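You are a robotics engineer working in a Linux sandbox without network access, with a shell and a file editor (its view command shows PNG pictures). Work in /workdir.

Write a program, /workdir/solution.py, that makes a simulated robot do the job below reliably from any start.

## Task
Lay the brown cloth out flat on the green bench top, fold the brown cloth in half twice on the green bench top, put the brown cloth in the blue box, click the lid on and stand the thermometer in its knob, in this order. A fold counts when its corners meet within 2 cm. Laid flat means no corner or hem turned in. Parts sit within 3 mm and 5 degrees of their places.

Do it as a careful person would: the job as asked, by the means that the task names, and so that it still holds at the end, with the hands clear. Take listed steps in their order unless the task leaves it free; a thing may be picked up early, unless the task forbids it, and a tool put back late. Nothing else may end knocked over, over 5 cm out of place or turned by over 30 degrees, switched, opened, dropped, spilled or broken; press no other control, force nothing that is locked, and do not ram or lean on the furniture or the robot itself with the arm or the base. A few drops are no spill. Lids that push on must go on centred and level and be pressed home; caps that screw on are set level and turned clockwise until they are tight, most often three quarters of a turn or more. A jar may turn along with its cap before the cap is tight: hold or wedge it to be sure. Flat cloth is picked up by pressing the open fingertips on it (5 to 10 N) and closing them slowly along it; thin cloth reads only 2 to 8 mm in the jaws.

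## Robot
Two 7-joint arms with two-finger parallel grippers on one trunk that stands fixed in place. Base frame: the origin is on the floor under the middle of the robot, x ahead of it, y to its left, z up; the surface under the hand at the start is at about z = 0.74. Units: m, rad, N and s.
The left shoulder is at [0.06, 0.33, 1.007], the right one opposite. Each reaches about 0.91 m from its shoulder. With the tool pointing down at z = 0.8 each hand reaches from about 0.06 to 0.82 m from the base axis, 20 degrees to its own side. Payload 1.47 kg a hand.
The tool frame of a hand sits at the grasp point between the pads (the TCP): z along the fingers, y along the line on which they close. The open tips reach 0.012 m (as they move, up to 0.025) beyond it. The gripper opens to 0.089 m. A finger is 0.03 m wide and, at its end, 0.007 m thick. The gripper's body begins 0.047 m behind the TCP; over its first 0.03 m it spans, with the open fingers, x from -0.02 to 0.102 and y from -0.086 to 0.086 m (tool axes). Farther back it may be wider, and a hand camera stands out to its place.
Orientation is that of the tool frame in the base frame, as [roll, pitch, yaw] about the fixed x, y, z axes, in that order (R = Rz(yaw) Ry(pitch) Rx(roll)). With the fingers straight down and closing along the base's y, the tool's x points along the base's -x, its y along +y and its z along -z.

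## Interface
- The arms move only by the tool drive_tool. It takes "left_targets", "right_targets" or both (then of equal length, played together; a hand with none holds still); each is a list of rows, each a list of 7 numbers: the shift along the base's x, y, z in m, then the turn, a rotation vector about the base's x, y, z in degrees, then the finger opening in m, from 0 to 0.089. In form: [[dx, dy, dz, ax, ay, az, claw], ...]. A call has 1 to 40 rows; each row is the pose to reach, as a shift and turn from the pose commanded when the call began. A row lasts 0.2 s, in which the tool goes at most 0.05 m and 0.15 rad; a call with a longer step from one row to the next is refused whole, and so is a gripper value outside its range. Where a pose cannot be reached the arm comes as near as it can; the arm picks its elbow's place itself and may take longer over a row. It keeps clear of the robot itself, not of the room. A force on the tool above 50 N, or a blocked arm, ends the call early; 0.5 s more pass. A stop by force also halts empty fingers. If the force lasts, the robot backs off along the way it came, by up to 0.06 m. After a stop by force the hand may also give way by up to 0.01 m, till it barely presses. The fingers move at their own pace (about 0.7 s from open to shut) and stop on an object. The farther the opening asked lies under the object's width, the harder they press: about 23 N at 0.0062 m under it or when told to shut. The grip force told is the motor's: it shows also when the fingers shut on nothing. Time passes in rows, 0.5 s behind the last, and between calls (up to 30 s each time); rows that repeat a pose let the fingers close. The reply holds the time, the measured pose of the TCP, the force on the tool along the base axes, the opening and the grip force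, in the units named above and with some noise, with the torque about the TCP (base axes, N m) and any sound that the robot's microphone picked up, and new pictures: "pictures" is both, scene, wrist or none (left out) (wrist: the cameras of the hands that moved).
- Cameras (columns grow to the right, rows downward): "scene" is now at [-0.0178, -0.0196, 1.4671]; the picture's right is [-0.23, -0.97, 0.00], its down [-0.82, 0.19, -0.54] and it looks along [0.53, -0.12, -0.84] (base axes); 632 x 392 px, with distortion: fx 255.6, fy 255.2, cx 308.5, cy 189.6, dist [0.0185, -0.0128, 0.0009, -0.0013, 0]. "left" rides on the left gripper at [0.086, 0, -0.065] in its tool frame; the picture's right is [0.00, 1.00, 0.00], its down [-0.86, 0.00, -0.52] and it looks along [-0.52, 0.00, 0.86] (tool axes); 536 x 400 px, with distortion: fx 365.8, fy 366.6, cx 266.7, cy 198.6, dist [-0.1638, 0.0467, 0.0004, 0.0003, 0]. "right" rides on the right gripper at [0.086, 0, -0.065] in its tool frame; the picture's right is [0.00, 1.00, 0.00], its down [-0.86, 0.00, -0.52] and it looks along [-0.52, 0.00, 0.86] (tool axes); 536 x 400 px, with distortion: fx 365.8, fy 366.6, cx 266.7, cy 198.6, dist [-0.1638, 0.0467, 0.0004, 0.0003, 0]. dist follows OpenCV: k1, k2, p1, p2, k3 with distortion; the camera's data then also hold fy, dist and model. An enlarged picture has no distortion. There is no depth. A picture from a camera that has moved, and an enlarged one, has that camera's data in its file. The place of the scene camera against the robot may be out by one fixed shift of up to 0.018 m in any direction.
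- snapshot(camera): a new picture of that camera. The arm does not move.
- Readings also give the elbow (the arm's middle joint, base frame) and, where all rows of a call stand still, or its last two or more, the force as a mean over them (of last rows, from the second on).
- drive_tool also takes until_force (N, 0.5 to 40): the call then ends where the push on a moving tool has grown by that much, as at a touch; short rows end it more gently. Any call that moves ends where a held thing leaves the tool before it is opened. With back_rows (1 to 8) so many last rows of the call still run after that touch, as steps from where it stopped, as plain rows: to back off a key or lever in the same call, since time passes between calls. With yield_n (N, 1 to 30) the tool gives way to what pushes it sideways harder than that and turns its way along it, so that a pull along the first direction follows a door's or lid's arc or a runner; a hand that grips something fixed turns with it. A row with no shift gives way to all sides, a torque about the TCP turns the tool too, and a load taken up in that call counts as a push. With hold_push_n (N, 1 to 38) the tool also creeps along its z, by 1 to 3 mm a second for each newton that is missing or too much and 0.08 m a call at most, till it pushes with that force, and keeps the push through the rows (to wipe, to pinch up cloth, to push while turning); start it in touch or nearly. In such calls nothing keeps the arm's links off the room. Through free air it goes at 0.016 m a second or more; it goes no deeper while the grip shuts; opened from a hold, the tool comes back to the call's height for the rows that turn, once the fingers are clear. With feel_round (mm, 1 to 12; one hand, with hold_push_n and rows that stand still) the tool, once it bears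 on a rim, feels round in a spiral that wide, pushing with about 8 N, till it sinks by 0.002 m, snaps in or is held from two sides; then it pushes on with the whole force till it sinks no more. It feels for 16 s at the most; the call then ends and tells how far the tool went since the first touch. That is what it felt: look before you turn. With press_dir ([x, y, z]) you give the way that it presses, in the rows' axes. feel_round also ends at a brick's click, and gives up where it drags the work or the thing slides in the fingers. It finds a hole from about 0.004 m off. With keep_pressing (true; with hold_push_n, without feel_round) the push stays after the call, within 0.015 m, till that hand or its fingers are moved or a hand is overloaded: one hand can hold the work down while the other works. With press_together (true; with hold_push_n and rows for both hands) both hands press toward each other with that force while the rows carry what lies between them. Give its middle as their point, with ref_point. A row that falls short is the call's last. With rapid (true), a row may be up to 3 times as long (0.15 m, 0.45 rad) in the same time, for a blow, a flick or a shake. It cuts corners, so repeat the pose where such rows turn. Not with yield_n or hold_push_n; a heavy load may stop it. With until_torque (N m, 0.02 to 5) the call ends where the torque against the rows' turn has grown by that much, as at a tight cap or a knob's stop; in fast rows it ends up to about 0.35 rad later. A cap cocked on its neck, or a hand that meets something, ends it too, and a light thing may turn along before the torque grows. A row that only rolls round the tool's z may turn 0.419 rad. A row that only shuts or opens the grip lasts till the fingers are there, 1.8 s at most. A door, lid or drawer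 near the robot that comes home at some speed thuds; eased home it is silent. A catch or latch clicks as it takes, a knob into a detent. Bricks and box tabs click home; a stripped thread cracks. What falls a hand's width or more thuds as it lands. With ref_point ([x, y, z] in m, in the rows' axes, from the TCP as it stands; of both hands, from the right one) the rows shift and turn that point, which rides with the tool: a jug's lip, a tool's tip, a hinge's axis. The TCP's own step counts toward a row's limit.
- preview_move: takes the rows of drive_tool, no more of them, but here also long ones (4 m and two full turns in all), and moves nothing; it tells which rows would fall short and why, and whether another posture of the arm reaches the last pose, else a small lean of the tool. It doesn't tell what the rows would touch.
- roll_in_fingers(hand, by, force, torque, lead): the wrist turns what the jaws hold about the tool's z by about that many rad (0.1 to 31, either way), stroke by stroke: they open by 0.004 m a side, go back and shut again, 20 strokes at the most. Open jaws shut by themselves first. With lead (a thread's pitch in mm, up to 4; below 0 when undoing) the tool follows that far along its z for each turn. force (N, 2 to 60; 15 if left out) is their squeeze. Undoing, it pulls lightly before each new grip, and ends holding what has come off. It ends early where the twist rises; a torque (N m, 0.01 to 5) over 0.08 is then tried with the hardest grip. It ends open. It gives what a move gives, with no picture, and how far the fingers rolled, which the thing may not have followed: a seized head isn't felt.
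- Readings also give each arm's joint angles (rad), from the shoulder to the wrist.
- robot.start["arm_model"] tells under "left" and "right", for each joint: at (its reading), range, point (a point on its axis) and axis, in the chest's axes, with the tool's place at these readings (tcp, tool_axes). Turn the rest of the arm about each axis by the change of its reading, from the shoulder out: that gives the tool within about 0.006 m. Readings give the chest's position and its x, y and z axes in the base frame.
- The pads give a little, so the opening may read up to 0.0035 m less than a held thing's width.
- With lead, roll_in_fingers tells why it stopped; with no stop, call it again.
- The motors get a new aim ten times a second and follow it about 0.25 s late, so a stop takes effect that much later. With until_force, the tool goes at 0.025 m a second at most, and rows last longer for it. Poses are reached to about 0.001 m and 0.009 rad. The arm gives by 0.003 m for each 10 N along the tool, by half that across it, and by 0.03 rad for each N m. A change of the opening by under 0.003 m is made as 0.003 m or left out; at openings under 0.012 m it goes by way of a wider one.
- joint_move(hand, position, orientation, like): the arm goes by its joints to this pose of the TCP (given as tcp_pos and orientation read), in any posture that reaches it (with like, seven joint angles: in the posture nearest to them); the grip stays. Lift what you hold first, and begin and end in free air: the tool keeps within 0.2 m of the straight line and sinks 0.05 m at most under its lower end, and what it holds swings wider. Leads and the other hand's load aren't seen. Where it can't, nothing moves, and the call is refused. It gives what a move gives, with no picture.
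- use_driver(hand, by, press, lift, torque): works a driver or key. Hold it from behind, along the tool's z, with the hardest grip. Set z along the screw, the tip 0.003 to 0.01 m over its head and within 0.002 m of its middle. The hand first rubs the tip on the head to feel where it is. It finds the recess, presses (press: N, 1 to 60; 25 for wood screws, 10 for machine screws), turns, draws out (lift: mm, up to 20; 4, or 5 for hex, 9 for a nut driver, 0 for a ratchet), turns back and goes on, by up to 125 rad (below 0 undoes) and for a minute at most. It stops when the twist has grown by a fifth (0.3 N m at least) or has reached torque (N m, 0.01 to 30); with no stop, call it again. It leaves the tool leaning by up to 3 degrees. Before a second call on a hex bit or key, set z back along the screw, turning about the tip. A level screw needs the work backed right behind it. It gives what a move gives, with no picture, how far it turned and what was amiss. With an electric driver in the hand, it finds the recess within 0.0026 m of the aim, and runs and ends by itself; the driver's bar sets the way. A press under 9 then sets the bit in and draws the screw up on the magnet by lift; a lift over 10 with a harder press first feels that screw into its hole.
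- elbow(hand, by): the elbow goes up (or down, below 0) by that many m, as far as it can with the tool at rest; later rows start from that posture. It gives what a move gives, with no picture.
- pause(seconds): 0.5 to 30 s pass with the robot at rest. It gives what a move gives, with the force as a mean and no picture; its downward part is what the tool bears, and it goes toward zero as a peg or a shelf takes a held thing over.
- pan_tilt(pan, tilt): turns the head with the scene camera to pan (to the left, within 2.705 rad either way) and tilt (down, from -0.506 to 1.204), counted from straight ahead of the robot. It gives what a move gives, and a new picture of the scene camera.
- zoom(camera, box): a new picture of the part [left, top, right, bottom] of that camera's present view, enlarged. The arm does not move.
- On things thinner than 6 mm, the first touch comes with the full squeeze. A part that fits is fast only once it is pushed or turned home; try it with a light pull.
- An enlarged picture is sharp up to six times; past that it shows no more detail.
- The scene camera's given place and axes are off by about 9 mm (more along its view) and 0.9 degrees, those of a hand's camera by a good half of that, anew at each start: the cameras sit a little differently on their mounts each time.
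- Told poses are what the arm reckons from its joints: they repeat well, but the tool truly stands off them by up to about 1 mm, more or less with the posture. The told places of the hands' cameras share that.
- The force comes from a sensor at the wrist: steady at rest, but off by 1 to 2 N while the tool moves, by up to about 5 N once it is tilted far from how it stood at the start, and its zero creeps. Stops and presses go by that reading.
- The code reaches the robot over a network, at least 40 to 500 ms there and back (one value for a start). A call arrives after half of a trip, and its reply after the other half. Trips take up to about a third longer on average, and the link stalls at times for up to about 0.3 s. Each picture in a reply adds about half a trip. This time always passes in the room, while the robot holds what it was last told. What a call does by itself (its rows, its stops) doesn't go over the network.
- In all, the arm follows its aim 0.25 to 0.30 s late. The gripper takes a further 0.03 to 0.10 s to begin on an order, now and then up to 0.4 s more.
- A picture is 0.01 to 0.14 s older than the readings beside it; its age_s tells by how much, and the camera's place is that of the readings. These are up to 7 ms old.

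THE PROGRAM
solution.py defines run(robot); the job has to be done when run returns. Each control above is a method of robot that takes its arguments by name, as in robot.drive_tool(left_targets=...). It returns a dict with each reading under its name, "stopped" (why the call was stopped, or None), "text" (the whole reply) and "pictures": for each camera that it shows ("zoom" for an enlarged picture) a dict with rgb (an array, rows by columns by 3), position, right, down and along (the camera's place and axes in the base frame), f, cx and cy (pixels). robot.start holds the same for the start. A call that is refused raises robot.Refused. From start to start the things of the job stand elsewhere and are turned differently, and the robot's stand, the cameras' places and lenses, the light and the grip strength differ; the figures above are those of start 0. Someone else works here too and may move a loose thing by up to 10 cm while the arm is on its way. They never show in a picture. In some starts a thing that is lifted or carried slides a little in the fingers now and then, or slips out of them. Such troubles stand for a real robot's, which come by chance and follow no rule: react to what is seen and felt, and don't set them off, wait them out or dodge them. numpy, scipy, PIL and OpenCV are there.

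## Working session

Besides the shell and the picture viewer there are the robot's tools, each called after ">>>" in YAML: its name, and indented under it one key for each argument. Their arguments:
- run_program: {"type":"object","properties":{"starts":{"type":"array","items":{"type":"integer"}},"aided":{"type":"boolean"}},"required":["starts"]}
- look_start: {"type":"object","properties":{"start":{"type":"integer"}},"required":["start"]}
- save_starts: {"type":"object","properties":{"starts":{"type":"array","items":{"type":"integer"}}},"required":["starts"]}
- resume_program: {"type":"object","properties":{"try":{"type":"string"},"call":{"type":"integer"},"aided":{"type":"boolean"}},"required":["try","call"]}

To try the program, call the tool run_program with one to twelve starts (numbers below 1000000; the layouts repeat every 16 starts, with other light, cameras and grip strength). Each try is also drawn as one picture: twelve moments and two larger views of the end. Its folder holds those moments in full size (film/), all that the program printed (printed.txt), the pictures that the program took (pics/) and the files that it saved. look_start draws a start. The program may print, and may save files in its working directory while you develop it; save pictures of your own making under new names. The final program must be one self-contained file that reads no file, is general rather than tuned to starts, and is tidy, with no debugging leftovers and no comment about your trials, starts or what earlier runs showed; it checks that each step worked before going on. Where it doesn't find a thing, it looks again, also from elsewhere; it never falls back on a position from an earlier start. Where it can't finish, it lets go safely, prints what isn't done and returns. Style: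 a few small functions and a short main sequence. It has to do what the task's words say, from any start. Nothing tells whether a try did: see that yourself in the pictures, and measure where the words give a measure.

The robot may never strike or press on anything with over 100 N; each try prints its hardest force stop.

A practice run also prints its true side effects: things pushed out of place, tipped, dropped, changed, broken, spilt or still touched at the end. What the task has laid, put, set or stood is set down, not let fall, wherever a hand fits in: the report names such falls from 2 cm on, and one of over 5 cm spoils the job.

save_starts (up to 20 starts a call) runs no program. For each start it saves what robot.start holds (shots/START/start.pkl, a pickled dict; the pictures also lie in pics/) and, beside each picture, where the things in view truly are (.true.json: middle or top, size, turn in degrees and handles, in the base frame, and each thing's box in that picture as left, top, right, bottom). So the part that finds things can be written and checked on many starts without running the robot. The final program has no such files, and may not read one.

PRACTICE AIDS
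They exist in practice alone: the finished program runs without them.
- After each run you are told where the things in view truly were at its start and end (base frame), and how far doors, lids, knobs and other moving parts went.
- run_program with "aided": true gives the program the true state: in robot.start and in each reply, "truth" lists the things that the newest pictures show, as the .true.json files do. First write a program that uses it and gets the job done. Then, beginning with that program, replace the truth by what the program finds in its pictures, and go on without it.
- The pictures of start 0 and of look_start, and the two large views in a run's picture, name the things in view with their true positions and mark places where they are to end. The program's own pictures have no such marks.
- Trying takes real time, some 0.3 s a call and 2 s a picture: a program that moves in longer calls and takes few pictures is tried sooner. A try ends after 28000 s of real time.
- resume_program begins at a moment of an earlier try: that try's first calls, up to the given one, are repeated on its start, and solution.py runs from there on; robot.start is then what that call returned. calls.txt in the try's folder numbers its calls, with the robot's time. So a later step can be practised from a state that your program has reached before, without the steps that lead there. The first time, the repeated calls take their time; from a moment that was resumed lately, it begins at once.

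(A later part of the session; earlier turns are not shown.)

```bash
cd /workdir && cat dev/cloth.py
```

```text
# ------------------------------------------------------------------ handling the cloth

CLOTH = 0.32
TIP = 0.025            # how far nearly shut fingertips reach beyond the TCP


def see_cloth(rig, world):
    """The cloth's shape in an enlarged scene picture."""
    scene = rig.look("scene")
    found = blobs(scene.mask("brown") & grown(scene.region([at(p, BENCH) for p in world.bench]), 8), 100)
    if not found:
        raise Failed("the cloth is not in view")
    points = scene.on_plane(found[0], BENCH)
    view = rig.zoom(scene, [at(p, BENCH) for d in range(0, 360, 90) for p in points + 0.025 * direction(d)])
    cloth = shape_of(view, cloth_outline(view))
    dbg_cloth(); dbg_save("cloth", (view, cloth.line, TRUTH.get("brown cloth")))  #DBG
    dbg("   SEEN sides", cloth.sides, "blunt %.4f dent %.4f bulge %.4f area %.3f" % (cloth.blunt, cloth.dent, cloth.bulge, cloth.area / CLOTH ** 2))  #DBG
    return cloth


def footprint(pose):
    """The hand and its camera, seen from above, as points round their outline."""
    half = 0.048 + pose.grip / 2
    shape = [(-0.04, -0.03), (-0.02, -half), (0.02, -half), (0.112, -0.025), (0.112, 0.025), (0.02, half),
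             (-0.02, half), (-0.04, 0.03)]
    return pose.rot.apply([(x, y, -0.07) for x, y in shape])[:, :2] + pose.pos[:2]


def nip(point, closing, jaw=0.036, turn=0.0, slide=(0, 0), rock=(0, 0), again=(0, 0), plies=2):
    """A pinch: where, along which line and how wide; how the hand is to turn later, slides and rocks as it shuts and
    shifts for another try; and how many plies it has to catch."""
    return SimpleNamespace(point=point, closing=closing, jaw=jaw, turn=turn, slide=np.array(slide, float), rock=np.array(rock, float),
                           again=np.array(again, float), plies=plies, aside=np.zeros(2), pose=None)


def waiting(pose, lean):
    """The pose in which a hand that has pinched leans out of the other one's way."""
    return pose.but(lean=lean, grip=0.0).placing([0, 0, TIP], pose.point([0, 0, TIP]) + 0.025 * UP) if lean.any() else pose


def tilted(hand, point, yaw, jaw):
    """The pose with both fingertips on the bench at this point, tilted about the closing line as the reach calls for."""
    share = direction(yaw + 180) @ unit(point - SHOULDER[hand])
    tilt = np.clip(max(stretch_of(hand, point) - 0.7, 0) / 0.0043 / share, -60, 60)
    return leaning(at(point, BENCH + abs(tilt) / 4500), yaw, tilt, jaw, TIP), tilt


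def aim(world, nips):
    """Gives each pinch its pose, turned off its line no more than clearance needs; returns a cost."""
    box = solid("box", world.box)
    options = []
    for hand, n in nips.items():
        options.append([])
        for off, flip in itertools.product((0, 15, -15, 30, -30, 45, -45, 90), (90, -90)):
            pose, tilt = tilted(hand, n.point, wrist_yaw(hand, heading(n.closing) + flip + off), n.jaw)
            twist = max(abs(yaw - 150 * SIDE[hand]) for yaw in (pose.yaw, pose.yaw + n.turn))
            cost = abs(off) / 45 + abs(pose.yaw + n.turn - 90 * SIDE[hand]) / 400 + max(0, twist - 160) / 5
            cost += abs(tilt) / 60 + max(0, tilt - 33, -tilt - 12)
            room = min(gap(footprint(p), box) for p in (pose, waiting(pose, n.aside)))
            options[-1].append((cost + 200 * max(0, 0.012 - room), pose, footprint(waiting(pose, n.aside))))

    def total(choice):
        near = gap(choice[0][2], choice[1][2]) if len(choice) > 1 else 1
        return sum(c[0] for c in choice) + 200 * max(0, 0.012 - near)

    best = min(itertools.product(*options), key=total)
    for n, (_, pose, _) in zip(nips.values(), best):
        n.pose = pose
    return total(best)


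def press(rig, strokes, force, rows, **options):
    """Keeps the fingertips pressed down while each hand goes from its first pose to its second, by these parts."""
    rig.call("drive_tool", hold_push_n=force, press_dir=[0, 0, -1], **options,
             pictures="wrist" if P.get("pics") else "none",  #DBG
             **{h + "_targets": [rig.row(start, start.toward(end, part)) for part in rows] for h, (start, end) in strokes.items()})
    rig.grip.update({h: end.grip for h, (_, end) in strokes.items()})


def holds(rig, hand, plies=1):
    return rig.width(hand) > 0.0009 * plies


def hover(rig, nips, cloth=None):
    """Brings the hands over their pinches; makes sure that the cloth, if given, still lies as it was seen."""
    rig.go({h: [above(h, n.pose), n.pose.moved([0, 0, 0.04])] for h, n in nips.items()})
    if cloth:
        scene = rig.look("scene")
        known = grown(scene.region([at(p, BENCH) for p in cloth.line]), 3)
        near = scene.region(slab(np.r_[cloth.line.mean(0), 0], CLOTH + 0.15, BENCH))
        stray = grown(scene.mask("brown") & near & ~known, -1).sum()
        dbg("   stray", stray); dbg_cloth("hover")  #DBG
        if stray > 40:
            raise Failed("the cloth has been moved")


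def pinch(rig, nips, tries=3):
    """Presses the open fingertips on the cloth, closes them along it and lifts; tries again where too little stays."""
    grips = {h: (n.pose, n.slide) for h, n in nips.items()}
    for force in (P["force"], 10, 10)[:tries]:
        rig.go({h: [pose.moved(dz * UP) for dz in (0.025, 0.005)] for h, (pose, _) in grips.items()}, step=0.012)
        press(rig, {h: (pose, pose) for h, (pose, _) in grips.items()}, force, [0] * 7)
        count = 12 if any(slide.any() for _, slide in grips.values()) else 7
        press(rig, {h: (pose, pose.but(lean=pose.lean + nips[h].rock, grip=0.0).placing([0, 0, TIP], pose.point([0, 0, TIP]) + at(slide, 0)))
                    for h, (pose, slide) in grips.items()}, force, np.r_[1:count + 1, count] / count)
        rig.move({h: rig.pose(h).moved(0.02 * UP) for h in grips}, step=0.012, rest=1,
                 pictures="wrist" if P.get("pics") else "none",  #DBG
                 )
        grips = {h: (pose.moved(at(slide + nips[h].again, 0), grip=pose.grip + 0.006), np.zeros(2))
                 for h, (pose, slide) in grips.items() if not holds(rig, h, nips[h].plies)}
        if not grips:
            return
    raise Failed("the fingers do not catch the cloth")


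class Hang:
    """The cloth hanging from the hands that have pinched it; it is moved by the middle between their fingertips."""

    def __init__(self, rig, nips, turn=0.0, lean_apart=True):
        self.rig, self.nips, self.turn, self.lean_apart = rig, nips, turn, lean_apart and len(nips) > 1
        self.yaws = {h: rig.pose(h).yaw for h in nips}
        self.middle = np.mean(self.tips(), axis=0)
        self.sides = {h: heading(tip - self.middle) for h, tip in zip(nips, self.tips())}
        self.half = np.linalg.norm(self.tips()[0] - self.middle) - 0.002

    def tips(self):
        return [self.rig.pose(h).point([0, 0, TIP])[:2] for h in self.nips]

    def poses(self, xy, z, part=1.0, slack=0.0):
        """The hands' poses with this part of the turn made; where they are close, they lean apart."""
        poses, apart = {}, np.clip(500 * (0.09 - self.half), 0, 20) * self.lean_apart
        for hand, n in self.nips.items():
            side = direction(self.sides[hand] + part * self.turn)
            tip = at(xy + (self.half - slack) * side, z)
            lean = reach_lean(hand, tip + [0, 0, TIP]) - apart * side
            poses[hand] = Pose(tip, self.yaws[hand] + part * n.turn, lean, 0.0).placing([0, 0, TIP], tip)
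        return poses

    def through(self, *steps, **options):
        """Moves through these steps, and makes sure that every hand still holds the cloth."""
        poses = [self.poses(*step) for step in steps]
        self.rig.go({h: [p[h] for p in poses] for h in self.nips}, **options,
                    pictures="both" if P.get("pics") else "none",  #DBG
                    )
        if not all(holds(self.rig, h) for h in self.nips):
            raise Failed("the cloth has slipped out of the fingers")

    def lift(self, goal, z):
        """Lifts straight up at first, then goes on toward the goal while it turns; far out the hands leave slack."""
        low, slack = min(z - 0.04, BENCH + 0.14), np.clip(self.half - 0.1, 0, 0.012) * (z > BENCH + 0.25)
        self.through(*[(self.middle + k * (goal - self.middle), low + min(1, 1.5 * k) * (z - low), k, k * slack)
                       for k in (0, 0.25, 0.5, 0.75, 1)], step=0.025, rest=2)

    def tauten(self, xy, z, widest, part=1.0):
        """Draws the hands apart till the cloth between them is taut; tells whether they felt that."""
        self.half = max(widest, self.half + 0.006)
        taut = self.rig.move(self.poses(xy, z, part), step=0.003, until_force=1.6)
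        self.half = np.linalg.norm(np.subtract(*self.tips())) / 2 - 0.002
        dbg("half", self.half)  #DBG
        return bool(taut)

    def lay(self, start, end, length, height):
        """Sweeps the lower edge onto the bench at `start`, so that it trails, and lays the rest down toward `end`."""
        way, drag = unit(end - start), np.linalg.norm(end - start) - length
        sweep = min(0.035, drag / 2)
        self.through((start + way * 0.005, BENCH + length + 0.003), (start + way * 2.4 * sweep, BENCH + length - sweep),
                     (end - way * 0.035, BENCH + height + 0.015), (end, BENCH + height), step=0.02)


def lay_out(rig, world, nips, turn, over_edge):
    """Lifts the pinched cloth till it hangs, and lays it down toward the robot, or away from it: then it is let down
    in front of the bench first and drawn up over the edge, which peels off what is tucked under."""
    hang, top = Hang(rig, nips, turn), BENCH + 0.315
    end = world.middle + [0.125 if over_edge else -0.125, 0]
    start = np.array([world.bench[:, 0].min() - 0.035, min(end[1], world.stand[1] - 0.22)]) if over_edge else end + [0.39, 0]
    while start[0] > end[0] + 0.31 and any(stretch_of(h, p.pos) > 0.755 for h, p in hang.poses(start, top).items()):
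        start[0] -= 0.01
    taut = False
    if hang.half < 0.09:
        hang.through((hang.middle, BENCH + 0.12, 0), step=0.025, rest=2)
        taut = hang.tauten(hang.middle, BENCH + 0.12, 0.095, 0)
    hang.lift(start, top)
    if not taut:
        hang.tauten(start, top, 0.125 if all(n.free for n in nips.values()) else 0.14)
    if over_edge and P["pics"]:  #DBG
        hang.through((start, BENCH + P["dip"]), step=0.025); hang.through((start + [0.11, 0], BENCH + 0.02), step=0.025)  #DBG
        hang.through((start + [0.22, 0], BENCH + 0.02), step=0.025); hang.through((end - [0.035, 0], BENCH + 0.02), (end, BENCH + 0.012), step=0.025)  #DBG
    elif over_edge:
        hang.through((start, BENCH + P["dip"]), (start + [0.09, 0], BENCH + 0.02), (end - [0.035, 0], BENCH + 0.02),
                     (end, BENCH + 0.012), step=0.025)
    else:
        hang.lay(start, end, 0.28, 0.012)


def brush(rig, strokes, length, height=0.0):
    """From each (start, way) one finger holds the cloth down while the other, a little raised, strokes along the way."""
    paths = {}
    for hand, (start, way) in strokes.items():
        yaw = min((wrist_yaw(hand, heading(way) + side) for side in (90, -90)),
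                  key=lambda yaw: abs(yaw - rig.pose(hand).yaw) + 0.1 * abs(yaw - 90 * SIDE[hand]))
        pose = Pose([0, 0, 0], yaw, P["brush"] * way, 0.012).placing([0, 0, TIP], at(start, BENCH + height + 0.01))
        paths[hand] = pose, pose.moved(at(way * (length - 0.012) / 2, 0), grip=length)
    rig.go({h: [pose.moved(0.04 * UP), pose.moved(0.015 * UP)] for h, (pose, _) in paths.items()}, step=0.015)
    rig.go({h: pose for h, (pose, _) in paths.items()}, step=0.008)
    press(rig, paths, 5, np.r_[[0] * 6, np.linspace(0, 1, 14)])
    rig.go({h: rig.pose(h).moved(0.05 * UP) for h in paths}, step=0.02,
           pictures="wrist" if P.get("pics") else "none",  #DBG
           )


def smooth_out(rig, nips):
    """Undoes the pinches, drawing the cloth outward; only on a free corner do the fingers press, lest they crease it."""
    down = {h: rig.pose(h).but(pos=at(rig.pose(h).pos, BENCH + TIP + (0 if n.free and not holds(rig, h, 4) else 0.012)))
            for h, n in nips.items()}
    outward = {h: -Rot.from_euler("z", n.turn, degrees=True).apply(at(n.inward * (n.jaw / 2 + 0.002), 0)) for h, n in nips.items()}
    rig.go({h: [down[h]] + [down[h].moved(k * outward[h], grip=min(1, 0.2 + k) * n.jaw) for k in np.arange(1, 7) / 6]
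            for h, n in nips.items()}, step=0.006, rest=1)
    dbg("   smooth", [rig.force(h)[2] for h in nips])  #DBG
    rig.go({h: rig.pose(h).moved(0.06 * UP) for h in nips}, step=0.02)


def slip_off(rig, shifts):
    """Opens the fingers a little and draws them off the standing crease, so that it falls their way."""
    poses = {h: rig.pose(h).but(grip=0.018) for h in shifts}
    rig.go(poses, rest=2,
           pictures="wrist" if P.get("pics") else "none",  #DBG
           )
    rig.move({h: [p.moved(at(shifts[h], 0.004)), p.moved(at(shifts[h], 0.05))] for h, p in poses.items()}, step=0.012)


# ------------------------------------------------------------------ spreading and folding

def corner_nip(tip, hem, slide):
    """A pinch on the diagonal of a free corner."""
    inward = unit(tip.ahead + tip.behind)
    n = nip(tip.pos + P["diag"] * inward, across(inward), P["jaw"], slide=slide * P["jaw"] / 2 * inward, again=0.004 * inward)
    n.hem, n.inward, n.free = hem, inward, True
    return n


def hem_nip(edge, hem, inward, slide):
    """A pinch just inside a hem, closing along it."""
    n = nip(edge + 0.014 * inward, hem, 0.04, slide=slide * 0.012 * hem, again=0.012 * inward)
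    n.hem, n.inward, n.free = hem, hem, False
    return n


def heap_ends(cloth):
    """Pairs of pinches at tips of a heap, each with how unlike the two ends of one hem they look."""
    line, hull = cloth.line, cv2.convexHull(np.float32(cloth.line))

    def end(tip, sense):
        if tip.doubt < 1 and abs(tip.ahead @ tip.behind) < 0.45:
            return corner_nip(tip, tip.ahead if sense > 0 else tip.behind, False)
        before, edge, after = (line[(tip.index + sense * k) % len(line)] for k in (10, 20, 30))
        return hem_nip(edge, unit(after - before), sense * across(unit(after - before)), False)

    for a, b in itertools.permutations(cloth.tips, 2):
        between = np.arange(a.index, a.index + (b.index - a.index) % len(line)) % len(line)
        notch = max(cv2.pointPolygonTest(hull, (float(x), float(y)), True) for x, y in line[between])
        if len(between) * SPACING < 0.45:
            yield (min(a.doubt, 1.8) + min(b.doubt, 1.8) + 8 * abs(len(between) * SPACING - 0.29) + 60 * notch
                   + 6 * cloth.rough[between].mean(), end(a, 1), end(b, -1))


def square_ends(world, cloth):
    """Pairs of pinches on each side of a spread cloth, with how many more lays would be needed after theirs."""
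    square, runs = square_round(cloth, world.scraped), np.arange(0, FULL, 0.005)
    hems = [unit(square[k - 3] - square[k]) for k in range(4)]

    def nearest(corner, hem):
        distances = np.linalg.norm((corner + runs[:, None] * hem)[:, None] - cloth.line, axis=2)
        return distances.min(1), distances.argmin(1)

    def end(corner, hem, inward, lack):
        depth, index = nearest(corner, hem)
        options = [(0.4 + 8 * runs[k] + 60 * max(depth[k - 4:k + 5].max() - lack, 0) + cloth.rough[index[k - 4:k + 5]].mean(),
                    hem_nip(cloth.line[index[k]], hem, inward, True)) for k in range(7, 28)]
        options += [(0.3 * tip.doubt + 8 * abs((tip.pos - corner) @ hem) + 60 * max((tip.pos - corner) @ inward - lack - 0.01, 0),
                     corner_nip(tip, hem, True)) for tip in cloth.tips
                    if abs(tip.ahead @ tip.behind) < 0.5 and unit(tip.ahead + tip.behind) @ unit(hem + inward) > 0.9]
        return min(options, key=lambda option: option[0])

    lacks = [np.median(nearest(corner, hem)[0]) for corner, hem in zip(square, hems)]
    tucked = np.clip((np.array(lacks) - 0.005) / 0.01, 0, 1)
    blunt = np.clip([(-inside(cloth, corner) - 0.009) / 0.01 for corner in square], 0, 1)
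    dbg("   tucked", [int(heading(-across(h))) for h in hems], np.round(lacks, 3), blunt.round(1), "scraped", np.round(world.scraped))  #DBG
    for k, hem in enumerate(hems):
        (first, a), (second, b) = end(square[k], hem, across(hem), lacks[k]), end(square[k - 3], -hem, across(hem), lacks[k])
        one, other = (max(tucked[side], blunt[corner] - tucked[k]) for side, corner in ((k - 1, k), (k - 3, k - 3)))
        more = max(2 * tucked[k], one + other) + one * other
        yield 0.5 * (first + second) + 1.5 * more + 0.7 * is_scraped(world, across(hem)) - 8 * lacks[k - 2], a, b


def is_scraped(world, outward):
    """Whether the hem that faces this way has been drawn over the bench's edge."""
    return any(abs(wrapped(angle - heading(outward))) < 45 for angle in world.scraped)


def hem_plans(world, cloth):
    """Ways to take the cloth by both ends of one hem, as (cost, pinches, turn, over the edge), the likeliest first."""
    pairs = [(cost + 6, a, b) for cost, a, b in heap_ends(cloth)] + (list(square_ends(world, cloth)) if cloth.spread else [])
    plans = []
    for cost, *ends in pairs:
        cost += sum(world.shun for n in ends for p in world.let_go if np.linalg.norm(n.point - p) < 0.05)
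        span = ends[0].point - ends[1].point
        if np.linalg.norm(span) < 0.09:
            continue
        for hands, over_edge in ((("left", "right"), False), (("right", "left"), True)):
            nips = {h: SimpleNamespace(**vars(n)) for h, n in zip(hands, ends)}
            turn = wrapped(90 - heading(nips["left"].point - nips["right"].point))
            for h, n in nips.items():
                n.turn = turn + wrapped(-90 * SIDE[h] - heading(n.hem) - turn)
            if np.linalg.norm(span) < 0.175:
                nips["left"].aside = 25 * unit(nips["right"].point - nips["left"].point)
            if abs(turn) < 115 and max(stretch_of(h, n.point) for h, n in nips.items()) < 0.84:
                plans.append((cost + abs(turn) / 400 - over_edge * (5 if cloth.spread else 0.5), nips, turn, over_edge))
    plans = [(cost + aim(world, nips), nips, *rest) for cost, nips, *rest in sorted(plans, key=lambda p: p[0])[:7]]
    return sorted(plans, key=lambda p: p[0])


def trail_out(rig, world, hand):
    """Lets the cloth hang from this hand alone and draws it down across the work place."""
    other = "left" if hand == "right" else "right"
    rig.move({other: rig.pose(other).but(grip=0.03)}, rest=2)
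    rig.park(other)
    hang, half = Hang(rig, {hand: nip(None, None)}), np.array([0.15, 0.15 * SIDE[hand]])
    hang.through((hang.middle, max(rig.pose(hand).pos[2], BENCH + 0.2)), (world.middle + 0.5 * half, BENCH + 0.44),
                 (world.middle + 1.1 * half, BENCH + 0.41), (world.middle - half, BENCH + 0.015), step=0.03)
    slip_off(rig, {hand: -0.1 * half})
    world.fussy, world.scraped = 99, []


def fetch(rig, world, cloth):
    """Takes a cloth that offers no hem by one of its tips, by feel, and lays it out at the work place."""
    options = []
    for tip, hand in itertools.product(cloth.tips, SIDE):
        inward = unit(tip.ahead + tip.behind)
        nips = {hand: nip(tip.pos + 0.03 * inward, across(inward), 0.04, again=0.012 * inward)}
        options.append((aim(world, nips) + tip.doubt + 20 * max(0, stretch_of(hand, tip.pos) - 0.68), hand, nips[hand]))
    _, hand, n = min(options, key=lambda option: option[0])
    pose = n.pose.but(lean=reach_lean(hand, n.pose.pos)).placing([0, 0, TIP], at(n.point, BENCH))
    rig.go({hand: [above(hand, pose), pose.moved(0.11 * UP)]})
    rig.move({hand: pose}, step=0.01, until_force=4)
    n.pose = rig.pose(hand)
    pinch(rig, {hand: n})
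    trail_out(rig, world, hand)


def turns(nips):
    """The groups in which the hands pinch: together, or one after the other where they are close."""
    return [{hand: nips[hand]} for hand in SIDE] if nips["left"].aside.any() else [nips]


def can_pinch(rig, nips):
    paths = {hand: [rig.pose(hand)] for hand in nips}
    for group, (hand, n) in itertools.product(turns(nips), nips.items()):
        paths[hand] += [above(hand, n.pose), waiting(n.pose, n.aside)] if hand in group else paths[hand][-1:] * 2
    return rig.reaches({hand: path[1:] for hand, path in paths.items()})


def spread_once(rig, world, cloth):
    """Hangs the cloth from a hem and lays it out."""
    plans = hem_plans(world, cloth)
    dbg("plans", [(round(float(c), 2), n["left"].point, n["right"].point, int(t), w) for c, n, t, w in plans[:3]])  #DBG
    for cost, nips, turn, over_edge in plans:
        if cost < world.fussy and can_pinch(rig, nips):
            break
    else:
        return fetch(rig, world, cloth)
    world.fussy = 13
    dbg("   TAKE", {h: (n.point, n.jaw, int(n.turn)) for h, n in nips.items()}, over_edge)  #DBG
    for group in turns(nips):
        hover(rig, group, cloth)
        pinch(rig, group)
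        cloth = None
        if len(group) == 1 and "left" in group:
            rig.go({"left": waiting(rig.pose("left").moved(-0.015 * UP), nips["left"].aside)})
    lay_out(rig, world, nips, turn, over_edge)
    world.scraped, world.held_far = [180] * over_edge, over_edge
    smooth_out(rig, nips)


def is_clear(world, point):
    """Whether there is room for the fingers at this point of the bench."""
    return inset(world, point)[0] > 0.005 and all(gap(point, solid(name, getattr(world, name))) > least
                                                  for name, least in (("box", 0.055), ("lid", 0.02), ("stand", 0.02)))


def flaws(world, cloth):
    """Strokes along the weave, the longest first, for where a hem falls short although nothing is tucked under it."""
    square, runs, found = square_round(cloth, world.scraped), np.arange(0, FULL, 0.002), []
    for corner, following in zip(square, np.roll(square, -1, 0)):
        way = across(unit(corner - following))
        for point in np.linspace(corner, following, 11)[1::2]:
            within = [run for run in runs if inside(cloth, point - run * way) > 0]
            tried = any(w @ way > 0.7 and np.linalg.norm(p - point) < 0.1 for p, w in world.tried)
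            if is_scraped(world, way) and not tried and within and within[0] > 0.014 and np.ptp(within) > 0.2:
                end = next(run for run in np.r_[runs - 0.006] if is_clear(world, point - run * way) or run > within[0])
                found.append(SimpleNamespace(lack=within[0], way=way, point=point, hold=point - (within[-1] - 0.02) * way, end=point - end * way,
                                             start=point - min(2 * within[0] + 0.015, within[-1] - 0.2) * way))
    return sorted(found, key=lambda f: -f.lack)


def stroke_out(rig, world, cloth):
    """One hand holds the cloth down while the other strokes a turned-in part outward."""
    for f in flaws(world, cloth)[:4]:
        world.tried.append((f.point, f.way))
        hands = min(itertools.permutations(SIDE), key=lambda hs: max(stretch_of(hs[0], f.end), stretch_of(hs[1], f.hold)))
        nips = {hands[0]: nip(f.end, f.way, 0.004), hands[1]: nip(f.hold, across(f.way), 0.012)}
        aim(world, nips)
        end, hold = (n.pose for n in nips.values())
        start = nips[hands[0]].pose = end.moved(at(f.start - f.end, 0))
        if rig.reaches({hands[0]: [above(hands[0], start), start, end], hands[1]: [above(hands[1], hold), hold, hold]}):
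            break
    else:
        raise Failed("the turned-in part is out of reach")
    dbg("   STROKE", "stroke", "way %d lack %.3f" % (heading(f.way), f.lack), hands, f.start, f.end, f.hold)  #DBG
    hover(rig, nips, cloth)
    rig.go({h: n.pose.moved(0.006 * UP) for h, n in nips.items()}, step=0.012)
    press(rig, {hands[1]: (hold, hold)}, 12, [0] * 9, keep_pressing=True)
    press(rig, {hands[0]: (start, end)}, P["light"], np.r_[[0] * 8, np.linspace(0, 1, 24), 1])


def curled_corner(world, cloth):
    """A corner that falls short although the hems beside it don't, and that has not been tried; else None."""
    if abs(cloth.sides - FULL).max() < 0.014:
        for k in np.argsort(-cloth.blunts):
            if 0.008 < cloth.blunts[k] < 0.025 and sum(np.linalg.norm(p - cloth.corners[k]) < 0.03 for p, _ in world.tried) < 2:
                return cloth.corners[k]
    return None


def crimp(rig, world, cloth):
    """Pushes a curled-up corner into an arch and draws it out again, so that it bends down."""
    corner = curled_corner(world, cloth)
    face, jaw, shut = P["crimp"][sum(np.linalg.norm(p - corner) < 0.03 for p, _ in world.tried)]  #DBG
    inward, hand = unit(cloth.middle - corner), min(SIDE, key=lambda h: stretch_of(h, corner))
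    world.tried.append((corner, -inward))
    n = nip(corner + (face + jaw / 2) * inward, inward, jaw)
    aim(world, {hand: n})
    dbg("   CRIMP", (face, jaw, shut), cloth.blunts, corner)  #DBG
    hover(rig, {hand: n}, cloth)
    rig.go({hand: n.pose.moved(0.005 * UP)}, step=0.008)
    press(rig, {hand: (n.pose, n.pose)}, 8, [0] * 7)
    press(rig, {hand: (n.pose, n.pose.moved(at((jaw - shut) / 2 * inward, 0), grip=shut))}, 8, np.r_[1:9, 8] / 8)
    press(rig, {hand: (rig.pose(hand), rig.pose(hand).moved(at((shut - jaw - 0.012) / 2 * inward, 0), grip=jaw + 0.012))}, 6, np.r_[1:9, 8] / 8)
    rig.go({hand: rig.pose(hand).moved(0.05 * UP)}, step=0.02,
           pictures="wrist" if P.get("pics") else "none",  #DBG
           )


def side_middles(cloth, toward):
    """The middles of the cloth's side that faces this way, and of the opposite one."""
    middles = (cloth.corners + np.roll(cloth.corners, -1, 0)) / 2
    first = np.argmax((middles - cloth.middle) @ toward / np.linalg.norm(middles - cloth.middle, axis=1))
    return middles[first], middles[first - 2]
```

```bash
cd /workdir && cat dev/fold.py dev/job.py dev/m1.py dev/m3.py dev/dbg.py
```

```text
def first_fold(rig, world, cloth):
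    """Lifts the cloth by its middle line, so that the halves hang together, and lays them down."""
    goal = 0 if world.held_far else 175
    left, right = side_middles(cloth, direction(115 if goal > 90 else 65))
    bar, way = unit(left - right), direction(wrapped(goal, 180) + 90)
    turn = wrapped(goal - heading(bar))
    nips = {hand: nip(end - 0.016 * SIDE[hand] * bar + np.sign(turn) * P["off"] * across(bar), across(bar), 0.036, turn)
            for hand, end in zip(SIDE, (left, right))}
    aim(world, nips)
    hover(rig, nips, cloth)
    pinch(rig, nips)
    hang, top = Hang(rig, nips, turn), BENCH + 0.175
    end = [max(0.48, world.bench[:, 0].min() + 0.2), 0.6 * world.middle[1] + 0.01] + way * 0.06
    start = end - way * (0.14 + P["drag1"])
    hang.lift(start, top)
    hang.tauten(start, top, 0.0)
    hang.lay(start, end, 0.14, 0.007)
    slip_off(rig, {h: 0.035 * way for h in SIDE})


def scoop(edge, inward, yaw, bite, lean, rock):
    """A grip on an edge: one finger holds the cloth down, the other pushes the edge till it stands up between them."""
    jaw = bite + 0.012
    n = nip(edge + (bite - jaw / 2) * inward, inward, jaw, slide=jaw / 2 * inward, rock=rock * inward)
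    n.pose, n.edge = Pose([0, 0, 0], yaw, lean * inward, jaw).placing([0, 0, TIP], at(n.point, BENCH + 0.002)), edge
    return n


def scoop_up(rig, nips, cloth):
    """Takes these grips and peels the edge up a little; puts it back if a ply is seen to stay on the bench."""
    hover(rig, nips, cloth)
    pinch(rig, nips, tries=1)
    held = {h: rig.pose(h) for h in nips}
    rig.go({h: held[h].moved(at(0.02 * n.closing, 0.015)) for h, n in nips.items()}, step=0.012, rest=2, pictures="wrist")
    dbg_cloth("held")  #DBG
    for hand, n in nips.items():
        view = View(rig.last["pictures"][hand], hand, rig.mounts[hand])
        left = view.mask("brown")[view.region(slab(np.r_[n.edge + 0.016 * n.closing, heading(n.closing)], 0.016, BENCH))].mean()
        dbg("   LEFT", hand, "%.2f" % left)  #DBG
        if left > 0.2:
            rig.go(held, step=0.012)
            raise Failed("a ply stays on the bench")


def second_fold(rig, world, cloth):
    """Takes the far end by its corners and lays it over onto the near end."""
    near, far = (dict(zip(SIDE, sorted(pair, key=lambda corner: -corner[1])))
                 for pair in cloth.corners[np.argsort(cloth.corners[:, 0])].reshape(2, 2, 2))
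    way, inward = (across(unit(end["left"] - end["right"])) for end in (near, far))
    bite = P["bite"]
    insets = {"left": P["linset"], "right": 0.016}
    nips = {h: scoop(far[h] + insets[h] * SIDE[h] * across(inward), inward, wrist_yaw(h, heading(-inward) - 90 * SIDE[h]), bite, P["slean"], P["rock"])
            for h in SIDE}
    scoop_up(rig, nips, cloth)
    turn = wrapped(heading(way) - heading(inward))
    for n in nips.values():
        n.turn = turn
    hang = Hang(rig, nips, turn, lean_apart=False)
    end = near["right"] - (hang.half + 0.018) * across(way) - (bite - P["over"]) * way
    hang.through(*[(hang.middle + k * (end - hang.middle), BENCH + rise, k) for k, rise in
                   ((0.37, P["top"]), (0.54, P["top"]), (0.89, 0.035), (1, 0.009))], step=0.015)
    dbg_cloth("laid")  #DBG
    roots = dict(zip(nips, hang.tips()))
    slip_off(rig, {h: (bite + 0.005) * way for h in SIDE})
    if P.get("pics"): rig.look("right"); dbg_cloth("off")  #DBG
    brush(rig, {h: (root - 0.03 * way, way) for h, root in roots.items()}, 0.066)


def box_cloth(rig, world, cloth):
    """Takes the folded cloth by its open end and draws it over the rim into the box."""
    locate(rig, world, "box")
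    side, goal, aside = {"end": (180, -90, P["aside"]), "far": (0, -90, 0), "left": (90, 0, 0)}[P["grip"]]
    edge, opposite = side_middles(cloth, direction(side))
    inward, way, bite, half = unit(opposite - edge), direction(wrapped(world.box[2], 90) + goal), P["bite4"], 0.08
    turn = wrapped(heading(-way) - heading(inward))
    yaw = min((wrist_yaw("right", heading(inward) + flip) for flip in (90, -90)), key=lambda yaw: abs(yaw + turn / 2 + 120))
    n = scoop(edge - aside * across(inward), inward, yaw, bite, P["lean4"], P["rock4"])
    n.turn = turn
    scoop_up(rig, {"right": n}, cloth)
    hang, middle, length = Hang(rig, {"right": n}), world.box[:2] + aside * across(way), 2 * half - bite
    hang.lift(middle - (0.12 + half) * way, BENCH + length + 0.06)
    dbg_cloth("hung")  #DBG
    hang.through((middle - 0.06 * way, BENCH + length * 0.8 + 0.055), (middle + 0.02 * way, BENCH + 0.11),
                 (middle + (half + 0.014 - bite) * way, BENCH + BOX_FILL + 0.012), step=0.02)
    dbg_cloth("laid")  #DBG
    root = hang.tips()[0]
    slip_off(rig, {"right": 0.012 * way})
    if P.get("pics"): rig.look("right"); dbg_cloth("off")  #DBG
    brush(rig, {"right": (root - 0.03 * way, way)}, 0.058, BOX_FILL)

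# ------------------------------------------------------------------ the job

def work_place(world):
    """The middle of a square for the spread cloth, beside the box and clear of the stand."""
    middle = np.array([max(0.3, world.bench[:, 0].min() + 0.035), world.box[1] + 0.2]) + CLOTH / 2
    for _ in range(10):
        middle[0] += 0.01 * (gap(slab(np.r_[middle, 0], CLOTH, 0), solid("stand", world.stand)) < 0.035)
    return middle


def free_place(world, start, outline, obstacles):
    """The place nearest to the start at which outline(place) is on the bench, clear of (obstacle, distance) pairs."""
    def cost(place):
        crowded = sum(max(0, distance - gap(outline(place), obstacle)) for obstacle, distance in obstacles)
        return 50 * crowded + np.linalg.norm(place[:2] - start[:2]) + abs(place[2] - start[2]) / 1000

    places = [start + [dx, dy, turn] for dx in np.arange(-0.12, 0.2, 0.02) for dy in np.arange(0, 0.4, 0.02)
              for turn in {0, -wrapped(start[2], 90)}]
    return min((p for p in places if inset(world, outline(p)).min() > 0.005 and 0.24 < stretch_of("left", p) < 0.7), key=cost)


def make_room(rig, world):
    """Moves the thermometer and the lid aside where they are in the cloth's way."""
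    world.middle = work_place(world)
    locate(rig, world, "lid")
    stand, thermometer = small_things(rig, world)
    swept = slab(np.r_[world.middle, 0], (CLOTH + 0.24, CLOTH + 0.06), 0)
    if gap(thermometer, swept) < 0:
        hand, seen = find_thermometer(rig, world, "left")
        place = free_place(world, np.r_[seen.middle[:2], 0], lambda p: rings(at(p, 0), [(0, 0.05)]),
                           [(swept, 0.04), (stand, 0.015), (solid("lid", world.lid), 0.015)])
        move_thermometer(rig, world, hand, seen, place, upright=False)
        stand, thermometer = small_things(rig, world)
        if gap(thermometer, swept) < 0:
            raise Failed("the thermometer is still in the way")
    needed = slab(np.r_[world.middle + [0.02, 0], 0], CLOTH + 0.12, 0)
    if gap(solid("lid", world.lid), needed) < 0:
        place = free_place(world, world.lid, lambda p: solid("lid", p), [(needed, 0.015), (stand, 0.025), (thermometer, 0.025)])
        dbg("lid to", place)  #DBG
        shift_lid(rig, world, place)
        if gap(solid("lid", world.lid), needed) < -0.03:
            raise Failed("the lid is still in the way")


FOLDING = [first_fold, second_fold, box_cloth]


def folds_shown(cloth, slack=0.0):
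    """How many neat folds the outline shows: 0 for the flat cloth, -1 for none of these."""
    short, long = sorted((cloth.sides[::2], cloth.sides[1::2]), key=sum)
    if abs(cloth.sides - FULL).max() < 0.012 + slack:
        return 0 if max(cloth.blunt, cloth.dent, cloth.bulge / 2) < 0.008 + slack else -1
    if abs(short - 0.159).max() < 0.014 + slack and max(cloth.dent, cloth.bulge) < 0.015 + slack:
        if abs(long - FULL).max() < 0.017 + slack:
            return 1
        if long.max() < 0.178 + slack:
            return 2
    return -1


def in_box(rig, world):
    """Whether the cloth shows inside the box and nowhere else."""
    scene = rig.look("scene")
    view = rig.zoom(scene, solid("box", world.box, 0.06))
    dbg_cloth(); dbg_save("boxed", (view, world.box, TRUTH.get("brown cloth")))  #DBG
    brown, mouth = grown(view.mask("brown"), -2), view.region(slab(world.box, 0.222, BENCH + BOX_RIM))
    return brown[mouth].mean() > 0.15 and (brown & ~mouth & bench_mask(view, world)).sum() < 50


def next_move(world, cloth, last, slack):
    """The move that follows the last one, now that the cloth lies like this."""
    shown = folds_shown(cloth, slack)
    if shown == 0 and last in (spread_once, crimp, first_fold) or shown > 0 and last in FOLDING[shown - 1:shown + 1]:
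        return FOLDING[shown]
    if curled_corner(world, cloth) is not None and last in (spread_once, crimp):
        return crimp
    return stroke_out if cloth.spread and flaws(world, cloth) else spread_once


def pack_cloth(rig, world, move=None):
    """Spreads the cloth, folds it twice and lays it in the box; spreads it anew where a fold doesn't come out neat."""
    area, hangs, world.let_go, world.tried, world.scraped, world.fussy = 0, 0, [], [], [], 99
    for _ in range(P["rounds"]):
        cloth = see_cloth(rig, world)
        gained, area = cloth.area > area + 0.0004, cloth.area
        world.tried = [] if move is spread_once else world.tried[:-1] if gained and move is stroke_out else world.tried
        if _time.time() - _T0 > P["limit"]: break  #DBG
        move = next_move(world, cloth, move, 0.001 * np.clip(hangs - 4, 0, 6))
        world.shun, hangs = 0.1 if gained else 1.0, hangs + (move is spread_once)
        dbg("STAGE", FOLDING.index(move) if move in FOLDING else -1 - (move is stroke_out) - 2 * (move is crimp), "real %d" % (_time.time() - _T0)); dbg_state(rig, world)  #DBG
        P["pics"] = P["film"] and (move in FOLDING or move is crimp or P["lays"] and cloth.spread)  #DBG
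        try:
            move(rig, world, cloth)
        except Failed as trouble:
            dbg("FAILED", trouble)  #DBG
            put_cloth_down(rig, world, move is spread_once and not cloth.spread)
        if move is spread_once:
            world.let_go = [rig.pose(hand).pos[:2] for hand in SIDE]
        rig.park()
        if move is box_cloth and in_box(rig, world):
            return
        if move is box_cloth and "k" in P and rig.last["time_s"] and gap(see_cloth(rig, world).line, solid("box", world.box)) < 0: return  #DBG
    raise Failed("the cloth does not come out neat")


def put_cloth_down(rig, world, heap):
    """After a mishap, a heap or a lifted cloth that one hand still holds is drawn out; else it is only let go."""
    for hand in SIDE:
        if rig.grip[hand] == 0 and holds(rig, hand) and (heap or rig.pose(hand).pos[2] > BENCH + 0.1):
            with contextlib.suppress(Failed):
                return trail_out(rig, world, hand)
    let_go(rig)


def let_go(rig):
    """Lowers what the hands still hold till it rests, and opens the fingers."""
    shut = [hand for hand in SIDE if rig.grip[hand] == 0]
    lowered = {hand: rig.pose(hand).but(pos=at(rig.pose(hand).pos, BENCH + TIP)) for hand in shut if holds(rig, hand)}
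    if lowered:
        rig.move(lowered, step=0.01, until_force=3)
    if shut:
        rig.move({hand: rig.pose(hand).but(grip=rig.width(hand) + 0.025) for hand in shut}, rest=2)


def persist(rig, world, step, tries):
    """Does a step, starting it over where it fails; tells whether it got done."""
    for _ in range(tries):
        try:
            step(rig, world)
            rig.park()
            dbg("DONE", step.__name__, "real %d" % (_time.time() - _T0)); dbg_state(rig, world)  #DBG
            return True
        except (Failed, rig.robot.Refused) as trouble:
            print("Trouble:", trouble)
            dbg("FAILED", trouble)  #DBG
            let_go(rig)
            rig.park()
    return False


P=dict(bite4=0.03,off=0.003,pics=False,film=True,rounds=13,diag=0.037,jaw=0.036,brush=3,lean4=5,drag1=0.095,bite=0.028,slean=3.2,over=0.004,top=0.1,linset=0.016,rock=4,grip="end",rock4=8,aside=0.03,light=2,limit=1300,cbrush=True)
def run(robot):
    rig, world = Rig(robot), SimpleNamespace()
    dbg_truth(robot.start)
    steps = [(survey, 3, "finding the things"), (make_room, 4, "making room"), (pack_cloth, 1, "folding and packing the cloth"),
             (close_box, 4, "clicking the lid on"), (stand_in_knob, 4, "standing the thermometer in the knob")]
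    for k, (step, tries, _) in enumerate(steps):
        if not persist(rig, world, step, tries):
            print("Not done:", "; ".join(name for *_, name in steps[k:]))
            return
    print("Done.")
P=dict(bite4=0.03,off=0.003,pics=False,film=True,rounds=16,diag=0.037,jaw=0.036,brush=3,lean4=4.5,drag1=0.095,bite=0.028,slean=3.2,over=0.004,top=0.1,linset=0.016,rock=4,grip="end",rock4=0,aside=0.03,light=2,limit=1150,dip=0.025,lays=False,force=8,crimp=[(0.011,0.036,0.013),(0.02,0.045,0.013)])
VARIANTS=__P__
TESTS=[(0.03,4,0,8),(0.03,4,0,20),(0.045,4,0,12),(0.02,5,0,15),(0.03,2,0,20),(0.03,6,-4,15)]
def scoop_tests(rig, world, cloth):
    for i,(side,aside) in enumerate([(180,0.055),(-90,-0.02),(180,0.018),(-90,0.02),(180,-0.02),(-90,-0.06)]):
        bite,lean,rock,P["force"]=t=TESTS[(i+P["k"])%6]
        edge, opposite = side_middles(cloth, direction(side)); inward=unit(opposite-edge)
        n = scoop(edge - aside * across(inward), inward, wrist_yaw("right", heading(inward) + (-90 if side==180 else 90)), bite, lean, rock)
        dbg("   TEST",t,side,aside)
        try:
            scoop_up(rig, {"right": n}, None); rig.go({"right":rig.pose("right").moved(at(-0.02*inward,-0.015))},step=0.012)
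        except Failed: pass
        dbg("   TESTW",rig.width("right"))
        rig.go({"right":rig.pose("right").but(pos=at(rig.pose("right").pos,BENCH+TIP+0.008))},step=0.012)
        root=rig.pose("right").point([0,0,TIP])[:2]
        slip_off(rig, {"right": -0.02*inward}); brush(rig, {"right": (root + 0.03 * inward, -inward)}, 0.066+bite-0.03)
        rig.park("right"); cloth=see_cloth(rig,world)
    P["force"]=8
    return _box(rig,world,cloth)
_box=box_cloth
def box_cloth(rig,world,cloth):
    if P["test"]:
        P["test"]=False
        return scoop_tests(rig,world,cloth)
    return _box(rig,world,cloth)
FOLDING[2]=box_cloth
def run(robot):
    import os
    rig, world = Rig(robot), SimpleNamespace()
    dbg_truth(robot.start)
    k=int(np.asarray(robot.start['pictures']['scene']['rgb']).sum())
    m=re.search(r'start(\d+)',os.getcwd())
    if m: k=int(m.group(1))
    P['k']=k
    for group in VARIANTS['v']: P.update(group[k%len(group)]); dbg('VARIANT',group[k%len(group)],os.getcwd(),k)
    for step,tries in [(survey, 3), (make_room, 4), (pack_cloth, 1)]:
        if not persist(rig, world, step, tries): return

# ---- debug
import time as _time, pickle as _pickle
_T0=_time.time(); TRUTH={}; _N=[0]
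np.set_printoptions(precision=4,suppress=True,linewidth=200)
def dbg(*a):
    with open('log.txt','a') as f: print(*a,file=f)
def dbg_truth(r):
    for t in r.get('truth',[]) or []:
        if 'centre' in t or t['name'] not in TRUTH: TRUTH[t['name']]=t
def dbg_call(s,name,args):
    r=s.last; dbg_truth(r)
    import sys
    f=sys._getframe(2); names=[]
    while f and len(names)<3 and f.f_code.co_name!='run':
        if f.f_code.co_name not in('move','call'): names.append(f.f_code.co_name)
        f=f.f_back
    o=f"[{s.robot._n}] {'<'.join(names)} {name if name!='drive_tool' else ''} t={r['time_s']:.1f}"
    for h in('left','right'):
        if h+'_targets' in args or args.get('hand')==h:
            p=s.pose(h)
            o+=f" | {h[0]} {r[h+'_tcp_pos']} y{p.yaw:.0f} l{np.round(p.lean).astype(int).tolist()} F{r[h+'_contact_force']} w{r[h+'_grip_width']}"+(f" q{np.round(r[h+'_joint angles'],1).tolist()}" if 'park' in names or 'reach' in (r['stopped'] or '') else '')
    extra=[l.replace("the force on the tool changed by as much as was asked; the commanded pose now lies on the row's line, as far along as the tool got","FORCE").replace("out of reach, approached as far as the arm can","SHORT").replace("; it has an f, cx and cy of its own","")[:260] for l in r['text'].split('\n') if not l.startswith(('left_','right_','time_s','chest','head pan','left joints','right joints'))]
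    dbg(o,*extra)
def dbg_save(name,obj):
    _N[0]+=1
    obj=[dict(rgb=o.rgb,told=o.told,lens=o.lens,dist=o.dist,pos=o.pos,axes=o.axes,camera=o.camera) if type(o).__name__=='View' else o for o in obj]
    with open(f'{_N[0]:03d}_{name}.pkl','wb') as f: _pickle.dump(obj,f)
def dbg_cloth(tag=''):
    c=TRUTH.get('brown cloth')
    if c:
        k=np.array(c['own_corners']); d=[int(1000*np.linalg.norm(k[i]-k[j])) for i,j in ((0,1),(1,2),(2,3),(3,0),(0,2),(1,3))]
        dbg('   TRUE cloth',tag,c['own_corners'] if not tag else '',c['lies_open'],c['top_z'],'d',d)

def dbg_state(rig,world):
    dbg('STATE',repr({'world':{k:np.asarray(v).tolist() for k,v in vars(world).items() if k!='tried'},'mounts':{k:v.tolist() for k,v in rig.mounts.items()}}))
def dbg_resume(robot,S):
    rig=Rig(robot); dbg_truth(robot.start); rig.mounts={k:np.array(v) for k,v in S['mounts'].items()}
    for h in SIDE:
        rig.grip[h]=0.0 if robot.start[h+'_gripper_force']>5 else min(OPEN,robot.start[h+'_grip_width'])
    return rig,SimpleNamespace(**{k:np.array(v) for k,v in S['world'].items()})

def dbg_true(name):
    t=TRUTH.get({'box':'blue box','lid':'white lid','stand':'thermometer stand'}.get(name,name))
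    return (t.get('centre'),t.get('yaw'),t.get('tilt')) if t else ''
```

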